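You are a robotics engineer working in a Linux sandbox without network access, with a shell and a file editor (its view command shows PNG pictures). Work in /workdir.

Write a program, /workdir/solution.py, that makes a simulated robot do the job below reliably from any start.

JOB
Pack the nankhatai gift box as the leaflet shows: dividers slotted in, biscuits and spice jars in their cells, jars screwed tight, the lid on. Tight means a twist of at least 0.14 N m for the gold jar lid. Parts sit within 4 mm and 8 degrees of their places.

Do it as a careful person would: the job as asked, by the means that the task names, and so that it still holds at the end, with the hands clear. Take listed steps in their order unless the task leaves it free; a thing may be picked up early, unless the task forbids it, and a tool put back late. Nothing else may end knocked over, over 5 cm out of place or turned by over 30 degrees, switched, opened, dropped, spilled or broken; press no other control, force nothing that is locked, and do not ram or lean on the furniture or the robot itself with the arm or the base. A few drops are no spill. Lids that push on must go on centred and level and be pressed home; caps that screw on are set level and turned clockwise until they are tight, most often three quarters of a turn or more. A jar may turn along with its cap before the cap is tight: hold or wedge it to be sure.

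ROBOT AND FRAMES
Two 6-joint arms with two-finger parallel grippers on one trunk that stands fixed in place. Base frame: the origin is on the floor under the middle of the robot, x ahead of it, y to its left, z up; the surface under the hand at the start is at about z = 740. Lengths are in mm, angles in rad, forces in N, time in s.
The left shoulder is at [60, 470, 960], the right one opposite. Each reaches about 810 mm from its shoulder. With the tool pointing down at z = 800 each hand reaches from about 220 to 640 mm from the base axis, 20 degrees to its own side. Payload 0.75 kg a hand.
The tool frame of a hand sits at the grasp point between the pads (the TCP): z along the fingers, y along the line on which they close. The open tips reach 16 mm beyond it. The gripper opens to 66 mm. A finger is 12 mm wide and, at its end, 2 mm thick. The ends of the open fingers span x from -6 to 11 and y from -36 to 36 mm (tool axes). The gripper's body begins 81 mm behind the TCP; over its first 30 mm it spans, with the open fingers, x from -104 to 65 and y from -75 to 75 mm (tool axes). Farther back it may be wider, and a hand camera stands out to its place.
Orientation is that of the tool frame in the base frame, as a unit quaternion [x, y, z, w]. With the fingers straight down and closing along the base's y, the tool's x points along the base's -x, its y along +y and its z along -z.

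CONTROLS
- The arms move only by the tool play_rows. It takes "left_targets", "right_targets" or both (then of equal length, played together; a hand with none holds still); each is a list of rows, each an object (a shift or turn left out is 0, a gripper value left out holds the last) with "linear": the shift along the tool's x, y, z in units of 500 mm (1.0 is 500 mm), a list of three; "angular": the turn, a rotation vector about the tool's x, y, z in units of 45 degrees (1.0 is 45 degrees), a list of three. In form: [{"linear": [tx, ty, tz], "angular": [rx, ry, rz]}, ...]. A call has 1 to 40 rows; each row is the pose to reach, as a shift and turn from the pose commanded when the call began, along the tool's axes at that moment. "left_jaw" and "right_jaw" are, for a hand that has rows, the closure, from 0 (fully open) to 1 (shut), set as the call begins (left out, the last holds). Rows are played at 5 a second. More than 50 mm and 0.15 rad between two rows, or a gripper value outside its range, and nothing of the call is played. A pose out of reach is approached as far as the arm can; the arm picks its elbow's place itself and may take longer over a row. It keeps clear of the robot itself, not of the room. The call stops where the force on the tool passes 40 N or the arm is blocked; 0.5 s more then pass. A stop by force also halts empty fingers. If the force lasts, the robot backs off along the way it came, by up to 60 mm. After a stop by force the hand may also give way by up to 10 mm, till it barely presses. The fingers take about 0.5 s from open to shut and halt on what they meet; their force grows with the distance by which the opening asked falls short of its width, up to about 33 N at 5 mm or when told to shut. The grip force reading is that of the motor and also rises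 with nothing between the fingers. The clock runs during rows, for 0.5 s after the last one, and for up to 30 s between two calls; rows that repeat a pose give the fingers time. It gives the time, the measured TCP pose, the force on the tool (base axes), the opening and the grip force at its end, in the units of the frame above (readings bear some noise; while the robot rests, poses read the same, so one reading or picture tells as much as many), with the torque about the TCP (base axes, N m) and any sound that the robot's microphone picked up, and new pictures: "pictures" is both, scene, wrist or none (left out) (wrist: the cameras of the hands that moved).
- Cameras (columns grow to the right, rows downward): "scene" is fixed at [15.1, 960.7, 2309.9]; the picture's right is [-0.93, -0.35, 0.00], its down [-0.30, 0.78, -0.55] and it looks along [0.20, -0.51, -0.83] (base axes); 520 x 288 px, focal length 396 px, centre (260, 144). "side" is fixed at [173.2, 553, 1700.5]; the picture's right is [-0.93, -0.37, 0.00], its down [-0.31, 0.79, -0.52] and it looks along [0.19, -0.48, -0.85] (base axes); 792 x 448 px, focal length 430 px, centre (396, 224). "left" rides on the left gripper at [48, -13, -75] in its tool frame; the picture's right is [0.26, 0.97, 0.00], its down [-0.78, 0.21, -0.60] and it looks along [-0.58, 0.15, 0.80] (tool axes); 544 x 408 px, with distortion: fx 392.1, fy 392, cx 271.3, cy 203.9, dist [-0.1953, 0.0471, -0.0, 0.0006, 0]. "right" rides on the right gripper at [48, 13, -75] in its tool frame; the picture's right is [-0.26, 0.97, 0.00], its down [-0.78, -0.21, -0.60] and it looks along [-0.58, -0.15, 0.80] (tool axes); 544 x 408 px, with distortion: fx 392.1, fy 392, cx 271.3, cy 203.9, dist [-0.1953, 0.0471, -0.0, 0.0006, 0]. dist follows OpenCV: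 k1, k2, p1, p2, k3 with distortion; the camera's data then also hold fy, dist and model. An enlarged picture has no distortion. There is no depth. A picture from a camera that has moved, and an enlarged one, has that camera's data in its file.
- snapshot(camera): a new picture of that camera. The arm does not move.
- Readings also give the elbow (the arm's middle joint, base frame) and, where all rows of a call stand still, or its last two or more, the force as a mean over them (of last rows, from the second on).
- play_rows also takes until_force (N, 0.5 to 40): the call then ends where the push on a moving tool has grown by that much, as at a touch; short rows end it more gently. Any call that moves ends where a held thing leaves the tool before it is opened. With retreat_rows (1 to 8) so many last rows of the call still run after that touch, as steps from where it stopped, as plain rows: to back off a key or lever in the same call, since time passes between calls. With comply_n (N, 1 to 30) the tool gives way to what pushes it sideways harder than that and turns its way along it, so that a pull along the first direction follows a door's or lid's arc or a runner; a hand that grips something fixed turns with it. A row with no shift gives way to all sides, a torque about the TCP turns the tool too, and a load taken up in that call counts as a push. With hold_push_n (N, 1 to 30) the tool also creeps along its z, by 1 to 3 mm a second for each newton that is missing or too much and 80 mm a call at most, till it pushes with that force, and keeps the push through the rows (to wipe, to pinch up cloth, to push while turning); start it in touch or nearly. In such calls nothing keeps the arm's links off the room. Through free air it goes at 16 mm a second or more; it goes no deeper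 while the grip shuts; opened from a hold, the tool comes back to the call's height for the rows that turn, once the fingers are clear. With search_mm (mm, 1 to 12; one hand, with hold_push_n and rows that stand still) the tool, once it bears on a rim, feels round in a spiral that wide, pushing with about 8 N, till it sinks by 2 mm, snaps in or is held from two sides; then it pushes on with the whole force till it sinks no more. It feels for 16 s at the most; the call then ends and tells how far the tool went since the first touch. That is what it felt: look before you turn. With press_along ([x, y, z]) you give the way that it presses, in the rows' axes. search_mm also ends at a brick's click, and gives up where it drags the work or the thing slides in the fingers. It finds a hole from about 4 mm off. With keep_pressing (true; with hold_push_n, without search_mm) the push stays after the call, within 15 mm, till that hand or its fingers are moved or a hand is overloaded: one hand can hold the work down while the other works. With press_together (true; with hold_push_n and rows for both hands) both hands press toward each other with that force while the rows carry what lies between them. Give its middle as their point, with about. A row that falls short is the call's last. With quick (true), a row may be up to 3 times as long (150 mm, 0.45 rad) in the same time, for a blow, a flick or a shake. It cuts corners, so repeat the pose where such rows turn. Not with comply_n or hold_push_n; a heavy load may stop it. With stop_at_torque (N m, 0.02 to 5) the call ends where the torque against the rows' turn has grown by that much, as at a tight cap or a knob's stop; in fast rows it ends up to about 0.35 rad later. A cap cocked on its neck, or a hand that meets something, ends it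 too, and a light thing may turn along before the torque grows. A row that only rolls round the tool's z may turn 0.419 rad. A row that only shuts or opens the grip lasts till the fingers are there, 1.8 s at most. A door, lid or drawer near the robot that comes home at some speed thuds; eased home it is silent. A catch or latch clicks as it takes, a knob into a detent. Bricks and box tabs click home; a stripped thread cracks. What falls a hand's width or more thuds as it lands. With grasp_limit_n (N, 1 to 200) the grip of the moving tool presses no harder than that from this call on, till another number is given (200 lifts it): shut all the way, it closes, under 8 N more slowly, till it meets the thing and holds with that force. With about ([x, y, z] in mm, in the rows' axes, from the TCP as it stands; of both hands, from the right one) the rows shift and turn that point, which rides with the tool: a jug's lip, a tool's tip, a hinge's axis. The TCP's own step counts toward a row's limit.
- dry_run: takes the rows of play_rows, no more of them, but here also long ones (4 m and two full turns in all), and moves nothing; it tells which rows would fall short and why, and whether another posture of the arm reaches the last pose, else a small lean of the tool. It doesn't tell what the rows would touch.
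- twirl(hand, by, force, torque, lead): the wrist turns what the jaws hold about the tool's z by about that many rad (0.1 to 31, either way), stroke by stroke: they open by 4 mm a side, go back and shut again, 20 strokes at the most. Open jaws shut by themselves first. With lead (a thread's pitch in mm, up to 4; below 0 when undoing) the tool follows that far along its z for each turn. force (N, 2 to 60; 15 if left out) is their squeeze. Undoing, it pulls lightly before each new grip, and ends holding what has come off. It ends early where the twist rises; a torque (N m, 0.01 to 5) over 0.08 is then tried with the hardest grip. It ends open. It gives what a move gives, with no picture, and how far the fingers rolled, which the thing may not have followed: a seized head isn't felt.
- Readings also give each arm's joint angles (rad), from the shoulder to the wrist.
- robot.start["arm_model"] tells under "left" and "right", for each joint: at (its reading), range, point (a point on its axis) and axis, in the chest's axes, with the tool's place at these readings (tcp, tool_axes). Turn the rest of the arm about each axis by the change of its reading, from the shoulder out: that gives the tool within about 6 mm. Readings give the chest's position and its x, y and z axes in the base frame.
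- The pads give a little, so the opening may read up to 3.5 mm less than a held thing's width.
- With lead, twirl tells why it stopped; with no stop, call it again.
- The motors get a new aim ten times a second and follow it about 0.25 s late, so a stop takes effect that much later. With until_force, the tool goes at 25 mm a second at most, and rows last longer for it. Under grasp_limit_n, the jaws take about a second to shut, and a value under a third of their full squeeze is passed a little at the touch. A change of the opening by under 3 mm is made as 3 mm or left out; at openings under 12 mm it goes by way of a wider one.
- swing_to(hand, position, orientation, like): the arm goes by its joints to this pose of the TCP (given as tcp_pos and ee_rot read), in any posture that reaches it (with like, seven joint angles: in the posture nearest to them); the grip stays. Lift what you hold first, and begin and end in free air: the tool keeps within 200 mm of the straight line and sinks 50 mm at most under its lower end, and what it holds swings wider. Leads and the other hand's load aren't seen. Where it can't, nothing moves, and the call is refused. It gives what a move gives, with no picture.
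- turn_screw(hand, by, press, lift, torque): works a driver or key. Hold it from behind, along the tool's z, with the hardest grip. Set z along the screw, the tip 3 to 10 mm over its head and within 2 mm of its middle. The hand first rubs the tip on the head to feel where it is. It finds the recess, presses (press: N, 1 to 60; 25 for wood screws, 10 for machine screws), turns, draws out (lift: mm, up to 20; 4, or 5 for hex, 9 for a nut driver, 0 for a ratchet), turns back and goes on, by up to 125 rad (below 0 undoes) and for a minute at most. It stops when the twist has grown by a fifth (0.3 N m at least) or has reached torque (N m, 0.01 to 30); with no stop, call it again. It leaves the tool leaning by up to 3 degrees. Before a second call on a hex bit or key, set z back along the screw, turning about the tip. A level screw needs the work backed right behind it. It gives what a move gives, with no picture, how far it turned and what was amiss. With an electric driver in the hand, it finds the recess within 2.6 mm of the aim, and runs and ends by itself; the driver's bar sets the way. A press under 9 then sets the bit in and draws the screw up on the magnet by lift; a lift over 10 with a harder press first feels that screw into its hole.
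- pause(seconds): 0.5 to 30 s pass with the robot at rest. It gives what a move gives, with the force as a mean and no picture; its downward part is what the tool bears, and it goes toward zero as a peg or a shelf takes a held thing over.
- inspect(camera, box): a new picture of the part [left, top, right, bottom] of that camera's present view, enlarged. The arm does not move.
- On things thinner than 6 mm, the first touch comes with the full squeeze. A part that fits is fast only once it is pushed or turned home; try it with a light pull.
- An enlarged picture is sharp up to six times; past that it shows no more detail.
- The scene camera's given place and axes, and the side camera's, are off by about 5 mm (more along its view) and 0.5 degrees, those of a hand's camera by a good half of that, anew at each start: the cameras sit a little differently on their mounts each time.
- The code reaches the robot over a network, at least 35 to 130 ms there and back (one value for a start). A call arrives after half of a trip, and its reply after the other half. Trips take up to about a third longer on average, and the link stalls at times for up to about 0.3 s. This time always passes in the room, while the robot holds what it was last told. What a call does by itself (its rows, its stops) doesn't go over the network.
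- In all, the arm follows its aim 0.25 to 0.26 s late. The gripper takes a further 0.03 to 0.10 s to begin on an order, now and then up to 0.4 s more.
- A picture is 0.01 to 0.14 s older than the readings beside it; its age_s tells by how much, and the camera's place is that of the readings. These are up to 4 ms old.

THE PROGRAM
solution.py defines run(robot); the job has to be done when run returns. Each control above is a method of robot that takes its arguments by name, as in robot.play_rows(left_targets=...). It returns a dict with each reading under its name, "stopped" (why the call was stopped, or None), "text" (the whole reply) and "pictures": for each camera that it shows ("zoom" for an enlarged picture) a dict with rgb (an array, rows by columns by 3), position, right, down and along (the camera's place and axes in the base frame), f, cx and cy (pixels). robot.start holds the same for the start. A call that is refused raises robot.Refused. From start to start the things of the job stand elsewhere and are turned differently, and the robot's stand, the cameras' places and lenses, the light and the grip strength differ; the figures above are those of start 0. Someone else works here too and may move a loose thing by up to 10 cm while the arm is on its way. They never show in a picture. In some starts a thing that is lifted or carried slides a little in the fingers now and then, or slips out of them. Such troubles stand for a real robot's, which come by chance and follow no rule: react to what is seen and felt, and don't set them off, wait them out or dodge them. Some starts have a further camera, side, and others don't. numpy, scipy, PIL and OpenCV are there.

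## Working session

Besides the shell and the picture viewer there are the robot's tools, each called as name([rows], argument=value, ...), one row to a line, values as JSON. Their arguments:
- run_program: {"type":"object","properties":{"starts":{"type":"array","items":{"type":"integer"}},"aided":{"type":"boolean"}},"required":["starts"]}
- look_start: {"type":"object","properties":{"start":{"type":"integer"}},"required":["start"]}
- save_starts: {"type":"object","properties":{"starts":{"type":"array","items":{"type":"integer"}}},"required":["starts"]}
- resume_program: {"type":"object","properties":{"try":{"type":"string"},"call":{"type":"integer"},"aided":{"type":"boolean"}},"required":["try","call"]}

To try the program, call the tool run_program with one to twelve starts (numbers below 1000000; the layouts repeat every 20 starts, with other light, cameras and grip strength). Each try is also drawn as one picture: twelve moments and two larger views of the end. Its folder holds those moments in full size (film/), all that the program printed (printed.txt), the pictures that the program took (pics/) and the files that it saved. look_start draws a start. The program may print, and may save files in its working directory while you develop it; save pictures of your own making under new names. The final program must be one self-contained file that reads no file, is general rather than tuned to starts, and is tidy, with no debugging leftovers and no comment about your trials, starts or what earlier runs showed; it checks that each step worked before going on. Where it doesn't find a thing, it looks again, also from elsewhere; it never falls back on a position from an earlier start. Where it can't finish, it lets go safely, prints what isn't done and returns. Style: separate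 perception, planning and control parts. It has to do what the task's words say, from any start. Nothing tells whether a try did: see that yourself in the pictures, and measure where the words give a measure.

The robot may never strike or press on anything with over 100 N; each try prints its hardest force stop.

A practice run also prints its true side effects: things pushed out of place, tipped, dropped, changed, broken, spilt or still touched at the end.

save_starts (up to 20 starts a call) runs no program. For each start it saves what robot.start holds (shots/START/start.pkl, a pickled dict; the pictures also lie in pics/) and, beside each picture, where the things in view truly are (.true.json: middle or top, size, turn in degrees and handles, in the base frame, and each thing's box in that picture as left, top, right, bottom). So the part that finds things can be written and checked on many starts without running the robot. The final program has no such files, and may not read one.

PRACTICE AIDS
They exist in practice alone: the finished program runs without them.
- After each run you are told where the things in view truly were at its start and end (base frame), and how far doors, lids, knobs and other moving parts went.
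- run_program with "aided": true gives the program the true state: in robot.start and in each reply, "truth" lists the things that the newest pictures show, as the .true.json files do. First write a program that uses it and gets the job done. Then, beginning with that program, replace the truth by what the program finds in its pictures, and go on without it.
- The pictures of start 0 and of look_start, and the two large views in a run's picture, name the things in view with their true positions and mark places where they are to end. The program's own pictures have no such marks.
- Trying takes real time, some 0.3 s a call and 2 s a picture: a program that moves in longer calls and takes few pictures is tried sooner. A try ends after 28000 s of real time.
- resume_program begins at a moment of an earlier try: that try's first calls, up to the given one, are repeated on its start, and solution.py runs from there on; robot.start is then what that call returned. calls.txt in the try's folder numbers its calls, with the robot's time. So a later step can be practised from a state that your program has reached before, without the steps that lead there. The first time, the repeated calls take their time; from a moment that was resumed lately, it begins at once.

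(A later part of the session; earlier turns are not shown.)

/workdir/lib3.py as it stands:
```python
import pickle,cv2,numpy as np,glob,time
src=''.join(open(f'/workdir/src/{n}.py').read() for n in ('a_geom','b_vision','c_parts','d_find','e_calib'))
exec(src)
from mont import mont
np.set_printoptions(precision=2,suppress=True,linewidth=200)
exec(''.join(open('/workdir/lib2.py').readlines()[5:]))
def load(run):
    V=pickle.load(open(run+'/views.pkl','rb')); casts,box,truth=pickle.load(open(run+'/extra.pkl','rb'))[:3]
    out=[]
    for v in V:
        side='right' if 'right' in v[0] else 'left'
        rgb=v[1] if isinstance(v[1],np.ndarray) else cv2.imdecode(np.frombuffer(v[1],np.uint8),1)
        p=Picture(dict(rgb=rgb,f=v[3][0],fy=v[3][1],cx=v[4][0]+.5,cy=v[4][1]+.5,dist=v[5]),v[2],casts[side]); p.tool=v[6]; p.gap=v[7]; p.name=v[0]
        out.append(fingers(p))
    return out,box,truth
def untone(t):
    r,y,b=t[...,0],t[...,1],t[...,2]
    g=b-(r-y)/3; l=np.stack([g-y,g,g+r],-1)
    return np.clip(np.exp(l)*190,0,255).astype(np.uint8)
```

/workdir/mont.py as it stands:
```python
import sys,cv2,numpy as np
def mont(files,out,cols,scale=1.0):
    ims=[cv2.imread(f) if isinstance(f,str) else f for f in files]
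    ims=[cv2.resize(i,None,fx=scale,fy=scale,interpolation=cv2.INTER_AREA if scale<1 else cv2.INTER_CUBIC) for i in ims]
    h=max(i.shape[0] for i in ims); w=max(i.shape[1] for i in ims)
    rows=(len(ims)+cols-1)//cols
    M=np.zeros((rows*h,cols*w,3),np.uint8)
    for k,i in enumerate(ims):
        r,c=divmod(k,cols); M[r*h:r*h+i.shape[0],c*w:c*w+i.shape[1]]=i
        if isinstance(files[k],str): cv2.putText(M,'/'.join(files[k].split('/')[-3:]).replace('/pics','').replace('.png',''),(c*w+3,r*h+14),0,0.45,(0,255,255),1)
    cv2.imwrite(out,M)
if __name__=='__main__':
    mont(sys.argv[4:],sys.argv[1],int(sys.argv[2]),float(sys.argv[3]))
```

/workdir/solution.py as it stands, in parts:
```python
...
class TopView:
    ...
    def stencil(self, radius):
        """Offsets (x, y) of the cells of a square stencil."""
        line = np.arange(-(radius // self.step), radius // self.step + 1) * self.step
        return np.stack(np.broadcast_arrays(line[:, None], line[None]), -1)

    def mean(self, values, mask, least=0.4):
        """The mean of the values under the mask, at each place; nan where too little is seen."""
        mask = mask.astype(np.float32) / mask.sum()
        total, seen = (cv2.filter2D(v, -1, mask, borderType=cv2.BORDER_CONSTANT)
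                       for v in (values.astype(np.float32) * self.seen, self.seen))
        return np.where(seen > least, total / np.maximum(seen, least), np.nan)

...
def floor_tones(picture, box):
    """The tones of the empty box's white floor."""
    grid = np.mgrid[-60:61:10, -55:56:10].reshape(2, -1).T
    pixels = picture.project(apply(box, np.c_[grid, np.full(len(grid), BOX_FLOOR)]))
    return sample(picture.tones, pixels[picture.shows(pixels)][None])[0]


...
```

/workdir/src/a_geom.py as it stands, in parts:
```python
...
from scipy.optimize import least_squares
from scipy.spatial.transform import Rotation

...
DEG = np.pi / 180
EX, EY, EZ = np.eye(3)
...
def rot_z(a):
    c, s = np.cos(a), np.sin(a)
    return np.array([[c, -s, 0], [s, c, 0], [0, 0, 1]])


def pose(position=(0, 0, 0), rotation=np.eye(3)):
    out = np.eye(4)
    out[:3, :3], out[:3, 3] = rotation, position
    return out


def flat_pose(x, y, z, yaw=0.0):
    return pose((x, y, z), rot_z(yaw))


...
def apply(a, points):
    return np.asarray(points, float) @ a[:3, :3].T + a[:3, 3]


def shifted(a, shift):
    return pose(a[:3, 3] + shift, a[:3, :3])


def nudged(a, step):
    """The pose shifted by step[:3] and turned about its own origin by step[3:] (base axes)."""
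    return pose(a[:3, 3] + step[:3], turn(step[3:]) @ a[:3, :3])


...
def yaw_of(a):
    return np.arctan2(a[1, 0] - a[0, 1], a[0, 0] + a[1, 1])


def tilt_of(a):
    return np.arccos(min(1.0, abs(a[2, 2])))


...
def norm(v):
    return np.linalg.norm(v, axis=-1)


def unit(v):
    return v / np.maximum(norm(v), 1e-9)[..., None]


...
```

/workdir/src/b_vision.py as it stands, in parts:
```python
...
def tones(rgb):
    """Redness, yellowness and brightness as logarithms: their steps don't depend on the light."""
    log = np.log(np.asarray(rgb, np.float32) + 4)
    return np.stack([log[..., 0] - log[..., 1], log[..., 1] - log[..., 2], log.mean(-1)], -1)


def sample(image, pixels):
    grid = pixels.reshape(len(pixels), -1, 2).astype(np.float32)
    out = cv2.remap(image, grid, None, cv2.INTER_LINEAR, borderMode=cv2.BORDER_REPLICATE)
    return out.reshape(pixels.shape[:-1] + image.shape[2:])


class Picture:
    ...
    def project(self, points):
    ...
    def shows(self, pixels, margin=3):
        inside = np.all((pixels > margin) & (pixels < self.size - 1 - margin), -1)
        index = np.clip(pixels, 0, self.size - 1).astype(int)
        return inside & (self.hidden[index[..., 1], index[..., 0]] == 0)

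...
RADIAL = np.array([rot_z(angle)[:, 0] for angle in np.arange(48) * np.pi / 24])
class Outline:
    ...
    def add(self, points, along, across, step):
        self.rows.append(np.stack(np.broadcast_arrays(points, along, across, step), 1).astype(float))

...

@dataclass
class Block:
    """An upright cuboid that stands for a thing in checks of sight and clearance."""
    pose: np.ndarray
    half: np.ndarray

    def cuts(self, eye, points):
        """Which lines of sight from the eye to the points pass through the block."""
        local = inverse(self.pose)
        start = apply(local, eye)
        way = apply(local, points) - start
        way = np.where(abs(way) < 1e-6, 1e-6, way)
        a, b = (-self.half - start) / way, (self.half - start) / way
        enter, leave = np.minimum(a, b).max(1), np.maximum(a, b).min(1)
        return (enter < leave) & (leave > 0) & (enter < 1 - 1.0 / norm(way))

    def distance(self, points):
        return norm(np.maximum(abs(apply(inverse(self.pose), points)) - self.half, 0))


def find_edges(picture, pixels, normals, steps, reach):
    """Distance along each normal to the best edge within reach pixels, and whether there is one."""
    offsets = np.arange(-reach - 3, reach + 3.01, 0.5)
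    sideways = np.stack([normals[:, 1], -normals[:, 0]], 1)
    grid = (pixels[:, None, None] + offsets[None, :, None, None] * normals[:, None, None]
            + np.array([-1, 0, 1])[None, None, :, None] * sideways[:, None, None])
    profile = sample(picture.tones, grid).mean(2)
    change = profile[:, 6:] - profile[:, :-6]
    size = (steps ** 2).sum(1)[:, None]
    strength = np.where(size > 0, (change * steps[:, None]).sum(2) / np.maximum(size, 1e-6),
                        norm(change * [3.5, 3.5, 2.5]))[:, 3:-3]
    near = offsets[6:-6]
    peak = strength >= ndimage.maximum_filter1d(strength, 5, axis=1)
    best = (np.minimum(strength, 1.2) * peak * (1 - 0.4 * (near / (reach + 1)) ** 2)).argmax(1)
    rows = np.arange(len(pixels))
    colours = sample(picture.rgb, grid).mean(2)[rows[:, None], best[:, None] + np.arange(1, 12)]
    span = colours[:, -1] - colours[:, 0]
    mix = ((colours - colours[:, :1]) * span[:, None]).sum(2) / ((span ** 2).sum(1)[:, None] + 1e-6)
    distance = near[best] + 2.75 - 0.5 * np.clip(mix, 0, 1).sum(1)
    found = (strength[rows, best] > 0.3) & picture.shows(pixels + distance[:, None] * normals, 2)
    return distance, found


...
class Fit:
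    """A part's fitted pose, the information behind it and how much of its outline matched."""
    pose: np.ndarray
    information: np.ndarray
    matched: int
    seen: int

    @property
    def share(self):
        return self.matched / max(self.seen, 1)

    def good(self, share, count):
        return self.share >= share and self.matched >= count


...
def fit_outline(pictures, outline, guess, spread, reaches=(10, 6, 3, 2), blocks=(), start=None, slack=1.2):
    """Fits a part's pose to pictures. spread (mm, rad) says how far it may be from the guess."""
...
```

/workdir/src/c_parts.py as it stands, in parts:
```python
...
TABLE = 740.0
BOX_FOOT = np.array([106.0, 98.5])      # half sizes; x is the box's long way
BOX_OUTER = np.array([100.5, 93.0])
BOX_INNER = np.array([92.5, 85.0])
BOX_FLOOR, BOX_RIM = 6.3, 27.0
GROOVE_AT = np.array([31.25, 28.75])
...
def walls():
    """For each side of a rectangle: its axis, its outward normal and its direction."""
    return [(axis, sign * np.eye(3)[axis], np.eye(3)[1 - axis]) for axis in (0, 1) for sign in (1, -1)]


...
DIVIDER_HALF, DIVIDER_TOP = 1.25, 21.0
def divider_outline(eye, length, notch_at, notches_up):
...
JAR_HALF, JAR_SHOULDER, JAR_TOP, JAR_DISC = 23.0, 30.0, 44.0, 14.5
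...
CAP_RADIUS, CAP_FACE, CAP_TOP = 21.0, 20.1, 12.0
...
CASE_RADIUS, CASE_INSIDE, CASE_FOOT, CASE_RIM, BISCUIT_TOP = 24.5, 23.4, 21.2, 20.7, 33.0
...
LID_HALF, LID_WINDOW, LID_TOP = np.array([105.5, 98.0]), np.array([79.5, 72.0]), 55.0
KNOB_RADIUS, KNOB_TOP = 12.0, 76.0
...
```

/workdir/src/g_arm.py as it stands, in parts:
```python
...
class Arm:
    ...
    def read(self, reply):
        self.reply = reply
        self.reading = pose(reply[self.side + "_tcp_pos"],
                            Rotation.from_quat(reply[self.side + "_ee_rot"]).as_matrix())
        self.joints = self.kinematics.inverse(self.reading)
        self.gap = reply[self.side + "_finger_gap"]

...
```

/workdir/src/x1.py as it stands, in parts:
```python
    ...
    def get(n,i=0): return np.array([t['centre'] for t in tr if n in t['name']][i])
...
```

View /workdir/v/m1.png

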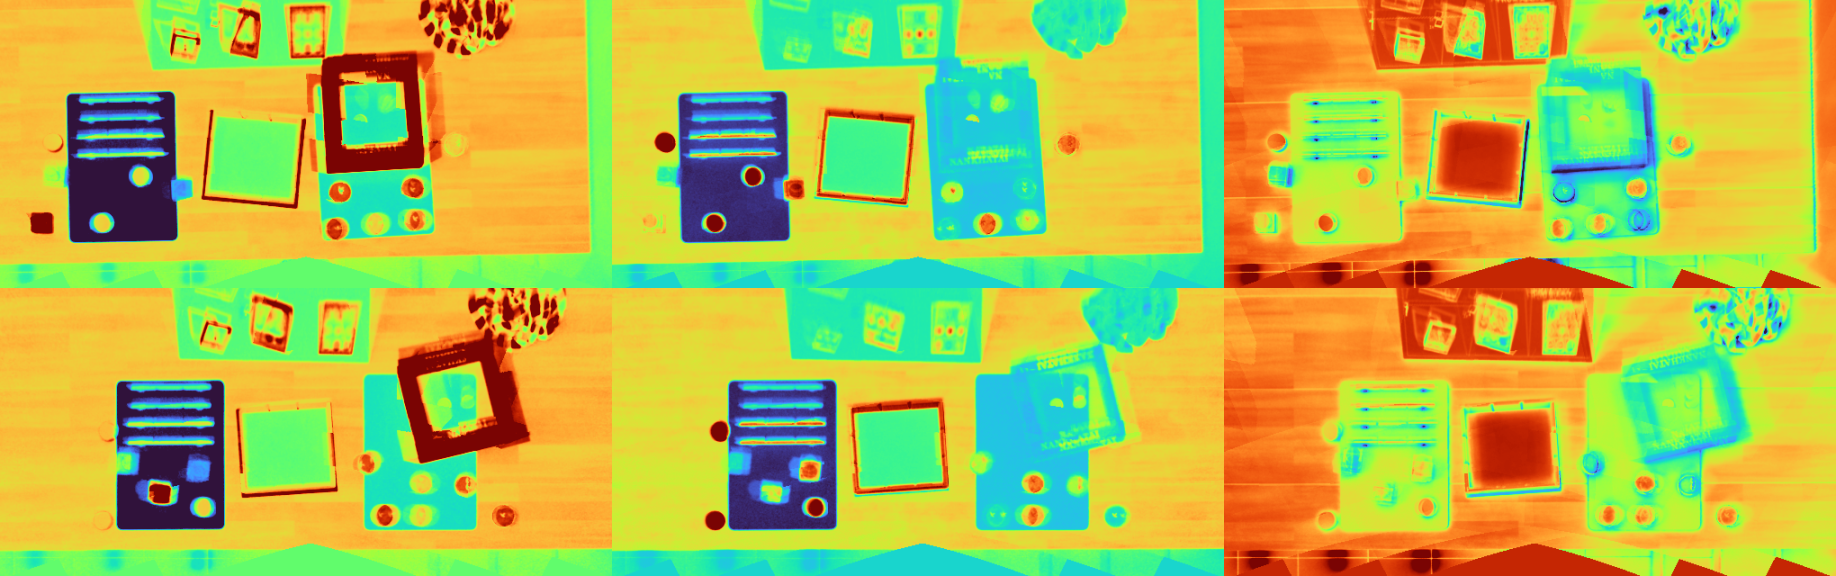

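```bash
cd /workdir; python3 - <<'EOF'
s=open('src/b_vision.py').read()
old=s[s.index("@dataclass\nclass Block"):s.index("    def cuts")]
s=s.replace(old,'''@dataclass
class Block:
    """A cuboid, with rounded upright edges, that stands for a thing in checks of sight and clearance."""
    pose: np.ndarray
    half: np.ndarray
    rounding: float = 0.0

''')
old=s[s.index("    def distance(self, points)"):s.index("def find_edges")]
s=s.replace(old,'''    def aside(self, points):
        """How far the points lie beside the block, whatever their height; below 0 within it."""
        flat = abs((points - self.pose[:3, 3]) @ self.pose[:3, :2]) - self.half[:2] + self.rounding
        return norm(np.maximum(flat, 0)) + np.minimum(flat.max(-1), 0) - self.rounding

    def distance(self, points):
        side, above = self.aside(points), abs((points - self.pose[:3, 3]) @ self.pose[:3, 2]) - self.half[2]
        return np.hypot(np.maximum(side, 0), np.maximum(above, 0)) + np.minimum(np.maximum(side, above), 0)


''')
s=s.replace('''    def good(self, share, count):''','''    @property
    def merit(self):
        return self.matched * self.share

    def good(self, share, count):''')
open('src/b_vision.py','w').write(s)

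s=open('src/c_parts.py').read()
s+='''

@dataclass(eq=False)
class Shape:
    outline: callable
    solids: list    # (half sizes, foot, top, rounding) of the blocks that it fills
    middle: float   # the height at which its colour is seen
    turns: int      # how many ways round it looks the same

    @property
    def round(self):
        return self.turns > 4

    def blocks(self, at):
        return [Block(at @ pose((0, 0, (foot + top) / 2)), np.r_[half, (top - foot) / 2], rounding)
                for half, foot, top, rounding in self.solids]


def disc(radius, foot, top):
    return (radius, radius), foot, top, radius


def divider_shape(length, notch_at, notches_up):
    return Shape(lambda eye: divider_outline(eye, length, notch_at, notches_up),
                 [((length / 2, DIVIDER_HALF), 0, DIVIDER_TOP, 0)], 14, 2)


LONG, SHORT = divider_shape(192, GROOVE_AT[0], True), divider_shape(177, GROOVE_AT[1], False)
JAR = Shape(jar_outline, [((JAR_HALF, JAR_HALF), 0, JAR_SHOULDER, 3), disc(18, JAR_SHOULDER, JAR_TOP)], 35, 4)
CAP = Shape(cap_outline, [disc(CAP_RADIUS, 0, CAP_TOP)], CAP_TOP, 24)
BISCUIT = Shape(biscuit_outline, [disc(CASE_RADIUS, 0, 24), disc(17, 24, BISCUIT_TOP)], 24, 24)
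LID = Shape(lid_outline, [(LID_HALF, 0, LID_TOP, 0), disc(KNOB_RADIUS, LID_TOP, KNOB_TOP)], LID_TOP, 2)


def box_blocks(box):
    thickness = BOX_OUTER - BOX_INNER
    blocks = [Block(box @ pose(BOX_FLOOR / 2 * EZ), np.r_[BOX_FOOT, BOX_FLOOR / 2])]
    for axis, normal, along in walls():
        half = abs(normal) * thickness[axis] / 2 + along * BOX_OUTER[1 - axis] + BOX_RIM / 2 * EZ
        blocks.append(Block(box @ pose(normal * (BOX_OUTER[axis] - thickness[axis] / 2) + BOX_RIM / 2 * EZ), half))
    return blocks


@dataclass(eq=False)
class Colour:
    tones: list     # one or more looks
    spread: tuple

    def likeness(self, values):
        return np.exp(-0.5 * np.min([(((values - look) / self.spread) ** 2).sum(-1) for look in self.tones], 0))


@dataclass(eq=False)
class Kind:
    name: str
    shape: Shape
    colour: Colour


LONG_DIVIDER = Kind("long divider", LONG, Colour([(0.13, 0.65, -0.7)], (0.15, 0.3, 0.8)))
SHORT_DIVIDER = Kind("short divider", SHORT, Colour([(0, 0.05, -0.5)], (0.12, 0.13, 0.8)))
SAFFRON = Kind("saffron jar", JAR, Colour([(0.6, 0.42, -0.62)], (0.16, 0.16, 0.5)))
PISTACHIO = Kind("pistachio jar", JAR, Colour([(-0.18, 0.56, -0.58)], (0.1, 0.2, 0.5)))
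CLOVE = Kind("clove jar", JAR, Colour([(0.05, 0.04, -1.02)], (0.06, 0.09, 0.4)))
JAR_CAP = Kind("jar lid", CAP, Colour([(0.14, 0.74, -0.38), (0.06, 0.58, -0.1), (0, 0.38, 0.08)], (0.06, 0.12, 0.3)))
COCOA = Kind("cocoa biscuit", BISCUIT, Colour([(0.27, 0.21, -1.22)], (0.07, 0.1, 0.35)))
ROSE = Kind("rose biscuit", BISCUIT, Colour([(0.31, 0.02, -0.42)], (0.07, 0.08, 0.35)))
CARDAMOM = Kind("cardamom biscuit", BISCUIT, Colour([(0.13, 0.47, -0.45)], (0.045, 0.08, 0.3)))
BOX_LID = Kind("box lid", LID, Colour([(1.1, -0.1, -1.2)], (0.5, 0.3, 0.8)))

MAT = 8.0
TABLE_TOP = Colour([(0.15, 0.31, -0.25)], (0.06, 0.07, 0.4))
MATS = Colour([(-0.31, -0.26, -0.65)], (0.13, 0.14, 0.5)), Colour([(-0.06, -0.02, -0.88)], (0.045, 0.06, 0.3))
PAPER = Colour([(0, 0.05, -0.1)], (0.06, 0.08, 0.3))


@dataclass(eq=False)
class Thing:
    kind: Kind
    pose: np.ndarray

    @property
    def middle(self):
        return apply(self.pose, self.kind.shape.middle * EZ)

    def blocks(self):
        return self.kind.shape.blocks(self.pose)
'''
open('src/c_parts.py','w').write(s)
EOF
cat > src/d_find.py <<'EOF'


# =============================================================================
# Perception: finding things on the table
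# =============================================================================

WORK_AREA = np.array([[180.0, -680.0], [820.0, 680.0]])
UPRIGHT = [8, 8, 1.5, 0.003, 0.003, 0.15]
LEANING = [8, 8, 5, 0.2, 0.2, 0.2]


class TopView:
    """An area seen from straight above at one height, put together from pictures."""

    def __init__(self, pictures, height, area=WORK_AREA, step=2.0):
        self.step = step
        xs, ys = (np.arange(low, high, step) for low, high in area.T)
        self.points = np.stack(np.broadcast_arrays(xs[:, None], ys[None], height), -1)
        total, weights = np.zeros(self.points.shape, np.float32), np.zeros(self.points.shape[:2], np.float32)
        for picture in pictures:
            pixels = picture.project(self.points)
            steepness = unit(picture.camera[:3, 3] - self.points)[..., 2]
            weight = (picture.shows(pixels) & (steepness > 0.45)) * steepness ** 5
            total += sample(picture.tones, pixels) * weight[..., None]
            weights += weight
        self.tones, self.seen = total / np.maximum(weights, 1e-6)[..., None], (weights > 0).astype(np.float32)

    def stencil(self, radius):
        """Offsets (x, y) of the cells of a square stencil."""
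        line = np.arange(-(radius // self.step), radius // self.step + 1) * self.step
        return np.stack(np.broadcast_arrays(line[:, None], line[None]), -1)

    def mean(self, values, mask, least=0.4):
        """The mean of the values under the mask, at each place; nan where too little is seen."""
        mask = mask.astype(np.float32) / mask.sum()
        total, seen = (cv2.filter2D(v, -1, mask, borderType=cv2.BORDER_CONSTANT)
                       for v in (values.astype(np.float32) * self.seen, self.seen))
        return np.where(seen > least, total / np.maximum(seen, least), np.nan)

    def peaks(self, scores, yaws, least, apart):
        """Poses at the local maxima of the scores (one map for each yaw), the best first."""
        scores = np.nan_to_num(scores, nan=-9)
        score = scores.max(0)
        top = ndimage.maximum_filter(score, int(2 * apart / self.step) + 1)
        cells = sorted(map(tuple, np.argwhere((score >= top) & (score > least))), key=lambda cell: -score[cell])
        return [flat_pose(*self.points[cell], yaws[scores[:, cell[0], cell[1]].argmax()]) for cell in cells]

    def patches(self, mask):
        """The points of each sizeable patch of the mask, the largest first."""
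        labels, count = ndimage.label(ndimage.binary_opening(mask & (self.seen > 0), iterations=2))
        sizes = np.bincount(labels.ravel())[1:] * self.step ** 2
        return [self.points[labels == index + 1] for index in np.argsort(-sizes) if sizes[index] > 1500]


def area_around(point, radius):
    return point[:2] + np.array([[-radius], [radius]])


def disc_spots(view, colour):
    """Where a disc of this colour stands out."""
    like, away = colour.likeness(view.tones), norm(view.stencil(40))
    around = np.nan_to_num(view.mean(like, (away > 29) & (away < 39), 0.1))
    return view.peaks([view.mean(like, away < 18) - around], [0.0], 0.25, 30)


def bar_spots(view, colour, length):
    """Where a thin bar of this colour stands out."""
    like, offsets, yaws, scores = colour.likeness(view.tones), view.stencil(110), np.arange(0, 180, 3) * DEG, []
    for yaw in yaws:
        along, across = np.moveaxis(abs(offsets @ rot_z(yaw)[:2, :2]), -1, 0)
        bar = (along < length / 2) & (across < 3)
        around = (along < length / 2 + 12) & (across < 22) & ((across > 14) | (along > length / 2))
        scores.append(view.mean(like, bar) - view.mean(like, around))
    return view.peaks(scores, yaws, 0.15, 18)


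def frame_spots(view, values, outer, inner):
    """Where a rectangular frame stands out in these values."""
    offsets, yaws, scores = view.stencil(norm(outer + 30)), np.arange(0, 180, 6) * DEG, []
    for yaw in yaws:
        local = abs(offsets @ rot_z(yaw)[:2, :2])
        beyond, within = (local - outer).max(-1), (local - inner).max(-1)
        frame, inside, outside = (view.mean(values, mask) for mask in (
            (beyond < 0) & (within > 0), within < -18, (beyond > 15) & (beyond < 30)))
        scores.append(frame - np.maximum(inside, outside))
    return view.peaks(scores, yaws, 0.05, 40)[:3]


def best_fit(pictures, outline, guesses, spread, reaches, blocks=()):
    fits = [fit_outline(pictures, outline, guess, spread, reaches, blocks) for guess in guesses]
    merits = [fit.merit / (1 + ((fit.pose - guess)[2, 3] / 25) ** 2) for fit, guess in zip(fits, guesses)]
    return fits[int(np.argmax(merits))] if fits else None


def search_box(pictures, spread, blocks=()):
    view = TopView(pictures, TABLE + BOX_RIM, step=2.5)
    guesses = [spot @ flat_pose(0, 0, -BOX_RIM, quarter) for quarter in (0, np.pi / 2)
               for spot in frame_spots(view, view.tones[..., 1], BOX_OUTER, BOX_INNER)]
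    return best_fit(pictures, box_outline, guesses, spread, (16, 12, 8, 5, 3, 2), blocks)


def floor_tones(picture, box):
    """The tones of the empty box's white floor."""
    grid = np.mgrid[-60:61:10, -55:56:10].reshape(2, -1).T
    pixels = picture.project(apply(box, np.c_[grid, np.full(len(grid), BOX_FLOOR)]))
    return sample(picture.tones, pixels[picture.shows(pixels)][None])[0]


def spots_of(kind, view):
    """Rough poses of the middles of things that may be of this kind."""
    if kind.shape is LID:
        return frame_spots(view, kind.colour.likeness(view.tones), LID_HALF, LID_WINDOW)
    if kind.shape in (LONG, SHORT):
        return bar_spots(view, kind.colour, 2 * kind.shape.solids[0][0][0])
    return disc_spots(view, kind.colour)


def clearest(pictures, point, count):
    """The pictures that show the surroundings of this point best."""
    around = point + 22 * RADIAL[::4]
    worth = [picture.shows(picture.project(around)).mean() ** 3 * unit(picture.camera[:3, 3] - point)[2]
             for picture in pictures]
    return [pictures[index] for index in np.argsort(worth)[::-1][:count] if worth[index] > 0.05]


def fit_resting(pictures, shape, spot, blocks=()):
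    """The pose of a thing near this spot; it stands upright or leans on the edge of something."""
    foot = pose(-shape.middle * EZ)
    if shape in (LONG, SHORT):
        guesses = [spot @ pose(across * EY) @ foot for across in (-8, -4, 0, 4, 8)]
        guesses = [shifted(guess, (TABLE + MAT - guess[2, 3]) * EZ) for guess in guesses]
        return best_fit(pictures, shape.outline, guesses, UPRIGHT, (8, 5, 3, 2), blocks)
    yaws = {JAR: (0, 30, 60), LID: (0, 90)}.get(shape, (0,))
    leans = [0 * EX] + ([] if shape is LID else list(0.28 * RADIAL[::8]))
    guesses = [nudged(spot, np.r_[0, 0, 0, lean]) @ flat_pose(0, 0, -shape.middle, yaw * DEG)
               for yaw in yaws for lean in leans]
    fit = best_fit(pictures, shape.outline, guesses, LEANING, (10, 6, 3, 2), blocks)
    if tilt_of(fit.pose) < (1.5 if shape is LID else 4.5) * DEG:
        upright = flat_pose(*apply(fit.pose, shape.middle * EZ), yaw_of(fit.pose)) @ foot
        fit = fit_outline(pictures, shape.outline, upright, UPRIGHT, (4, 2), blocks)
    return fit


def block_around(points, height):
    """The smallest block on the table that holds these points."""
    centre, size, angle = cv2.minAreaRect(points[:, :2].astype(np.float32))
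    return Block(flat_pose(*centre, TABLE + height / 2, angle * DEG), np.r_[np.add(size, 3), height] / 2)


def find_surroundings(pictures, box):
    """The table's edges (as half planes), and blocks for the mats and the leaflet."""
    view = TopView(pictures, TABLE + 3)
    wood = np.vstack(view.patches(TABLE_TOP.likeness(view.tones) > 0.3)[:1] + [box[None, :3, 3]])
    edges = ConvexHull(wood[:, :2]).equations
    free = ((view.points[..., :2] @ edges[:, :2].T + edges[:, 2]).max(-1) < 0) \
        & (box_blocks(box)[0].aside(view.points) > 5)
    blocks = []
    for colour, height in ((MATS[0], MAT), (MATS[1], MAT), (PAPER, 300)):
        patches = view.patches(free & (colour.likeness(view.tones) > 0.3))
        if patches:
            near = [patch for patch in patches if norm(patch.mean(0) - patches[0].mean(0)) < 250]
            blocks.append(block_around(np.vstack(near), height))
    return edges, blocks
EOF
sed -i 's/^from scipy.spatial.transform/from scipy.spatial import ConvexHull\nfrom scipy.spatial.transform/' src/a_geom.py
cat > t33.py <<'EOF'
from lib3 import *
import sys
RUNS=sys.argv[1:] or ['023_start27','023_start32','023_start36','023_start38','023_start39','022_start24']
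ims=[]
for r in RUNS:
    P,box,truth=load('runs/'+r); S=[p for p in P if 'survey' in p.name]; t0=time.time()
    edges,blocks=find_surroundings(S,box); v=TopView(S,745,step=1.5); im=(untone(v.tones)*(v.seen[...,None]>0)).astype(np.uint8)
    def px(p): return ((np.array(p)[...,:2]-WORK_AREA[0])/1.5)[...,::-1].astype(np.int32)
    def rect(b,c): cv2.polylines(im,[px(apply(b.pose,np.array([[1,1,0],[1,-1,0],[-1,-1,0],[-1,1,0]])*b.half))],True,c,1)
    for b in blocks: rect(b,(0,0,255))
    im[(v.points[...,:2]@edges[:,:2].T+edges[:,2]).max(-1)>0]//=2
    print(r,len(edges),[b.half[:2].round() for b in blocks])
    for kind,n in ((BOX_LID,1),(LONG_DIVIDER,2),(SHORT_DIVIDER,2),(SAFFRON,1),(PISTACHIO,1),(CLOVE,1),(JAR_CAP,3),(COCOA,2),(ROSE,2),(CARDAMOM,2)):
        V=TopView(S,745+kind.shape.middle); out=[]
        T=[t for t in truth if kind.name.split()[0] in t['name'] and kind.name.split()[1] in t['name']]
        for spot in [s for s in spots_of(kind,V) if box_blocks(box)[0].aside(s[:3,3])>5][:n+1]:
            f=fit_resting(clearest(S,spot[:3,3],4),kind.shape,spot)
            t=min(T,key=lambda t:norm(t['centre'][:2]-f.pose[:2,3])); ok=norm(t['centre'][:2]-f.pose[:2,3])<20
            out.append('%s%.2f/%d z%.0f T%.0f%s'%('*' if ok else '',f.share,f.seen,f.pose[2,3]-740,tilt_of(f.pose)/DEG,'(%d)'%t['tilt'] if ok and 0<t['tilt']<90 else ''))
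            if f.share>.5: rect(kind.shape.blocks(f.pose)[0],(0,255,0))
        print('  ',kind.name,' | '.join(out))
    print(round(time.time()-t0)); ims.append(im[::-1,::-1])
mont(ims,'v/m1.png',2,1)
EOF
python3 t33.py
```

```text
023_start27 18 [array([167., 122.]), array([171., 126.]), array([200.,  76.])]
   box lid *0.80/781 z8 T0 | 0.23/584 z6 T0
   long divider *0.93/376 z7 T0 | *0.90/345 z7 T0 | 0.57/349 z7 T0
   short divider *0.94/356 z7 T0 | *0.94/358 z7 T0 | 0.34/411 z7 T0
   saffron jar *0.92/131 z2 T0 | 0.54/408 z-2 T36
   pistachio jar *0.87/249 z7 T15(15)
   clove jar *0.76/223 z5 T11(11) | 0.50/46 z7 T29
   jar lid 0.85/198 z8 T0 | *0.98/200 z1 T0 | 0.91/149 z9 T0
   cocoa biscuit *0.72/165 z3 T0 | *0.67/298 z7 T0 | 0.51/295 z14 T18
   rose biscuit *0.66/257 z7 T6 | *0.62/283 z9 T5
   cardamom biscuit *0.71/283 z8 T0 | *0.63/271 z-3 T0
16
023_start32 12 [array([120., 168.]), array([124., 174.]), array([219.,  81.])]
   box lid *0.85/698 z8 T3(3) | 0.17/597 z4 T5
   long divider *0.87/358 z8 T0 | *0.87/415 z10 T0 | 0.58/379 z10 T0
   short divider *0.86/397 z8 T0 | *0.85/429 z7 T0 | 0.43/403 z4 T0
   saffron jar *0.70/247 z9 T0 | 0.42/356 z9 T11
   pistachio jar *0.79/263 z8 T0
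   clove jar *0.66/276 z9 T0 | 0.21/355 z18 T22
   jar lid 0.70/208 z8 T0 | *0.98/112 z1 T0 | 0.88/235 z4 T11 | 0.74/144 z17 T19
   cocoa biscuit *0.54/284 z8 T0 | *0.52/185 z5 T0 | 0.51/296 z14 T32
   rose biscuit *0.74/186 z0 T7 | *0.62/288 z9 T7
   cardamom biscuit *0.64/280 z9 T0 | *0.63/223 z9 T6
18
023_start36 17 [array([166., 120.]), array([164., 124.]), array([152.,  49.])]
   box lid *0.92/695 z9 T0 | 0.14/407 z7 T13
   long divider *0.91/422 z7 T0 | *0.85/305 z7 T0 | 0.46/359 z10 T0
   short divider *0.90/426 z7 T0 | 0.29/153 z7 T0 | 0.38/162 z7 T0
   saffron jar *0.87/223 z0 T0
   pistachio jar *0.91/177 z7 T16(16)
   clove jar *0.69/316 z6 T5 | 0.31/348 z20 T26
   jar lid 0.89/177 z8 T0 | *0.93/241 z-0 T0 | 0.80/239 z8 T0
   cocoa biscuit *0.61/352 z7 T0 | *0.59/285 z-1 T0 | 0.50/294 z6 T19
   rose biscuit *0.68/261 z8 T18(21) | *0.57/327 z10 T0
   cardamom biscuit *0.71/180 z10 T0 | *0.59/175 z8 T0
17
023_start38 14 [array([167., 120.]), array([22., 78.]), array([112.,  28.])]
   box lid *0.42/753 z1 T2(3) | 0.17/554 z1 T6
   long divider *0.75/395 z4 T0 | *0.88/418 z5 T0 | 0.21/385 z8 T0
   short divider *0.90/355 z6 T0 | *0.80/369 z5 T0 | 0.51/142 z7 T0
   saffron jar *0.95/354 z1 T6(6) | 0.57/361 z14 T35
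   pistachio jar *0.72/300 z6 T16(16)
   clove jar *0.56/317 z10 T5 | 0.33/354 z22 T28
   jar lid 0.94/175 z8 T0 | *0.83/185 z8 T0 | 0.99/176 z-0 T0
   cocoa biscuit *0.61/262 z2 T0 | *0.55/361 z-1 T0 | 0.40/282 z8 T14
   rose biscuit *0.52/280 z7 T0 | *0.62/192 z2 T11(20)
   cardamom biscuit *0.53/270 z8 T8 | *0.60/324 z-2 T0
17
023_start39 15 [array([121., 167.]), array([166., 124.]), array([218.,  76.])]
   box lid *0.95/727 z8 T0 | 0.15/641 z6 T14
   long divider *0.83/322 z8 T0 | *0.93/379 z7 T0 | 0.49/328 z7 T0
   short divider *0.94/409 z8 T0 | *0.89/423 z6 T0 | 0.41/295 z8 T0
   saffron jar *0.84/278 z9 T0
   pistachio jar *0.88/336 z9 T0
   clove jar *0.77/189 z6 T13(13) | 0.23/351 z22 T21
   jar lid 0.94/192 z8 T0 | *0.99/174 z-0 T0 | 0.90/176 z9 T0
   cocoa biscuit *0.55/215 z7 T0 | *0.57/328 z-1 T0 | 0.52/280 z14 T16
   rose biscuit *0.73/249 z6 T12(19) | *0.59/279 z10 T0
   cardamom biscuit *0.60/298 z9 T0 | *0.62/242 z9 T7
16
022_start24 14 [array([168., 121.]), array([140.,  23.])]
   box lid *0.87/460 z8 T0 | 0.22/388 z0 T11
   long divider *0.94/299 z10 T0 | *0.77/404 z8 T0 | 0.53/333 z10 T0
   short divider *0.95/296 z10 T0 | *0.93/305 z8 T0 | 0.42/272 z8 T0
   saffron jar *0.87/237 z10 T0
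   pistachio jar *0.82/246 z10 T0
   clove jar *0.71/267 z1 T0 | 0.57/171 z9 T34
   jar lid 0.86/189 z9 T0 | *0.99/180 z-4 T5 | 0.89/96 z8 T17
   cocoa biscuit *0.64/274 z7 T0 | *0.65/233 z-1 T5 | 0.49/238 z3 T10
   rose biscuit *0.71/222 z8 T7 | *0.62/192 z6 T8(19)
   cardamom biscuit *0.70/162 z8 T7 | *0.66/169 z9 T8
13
```

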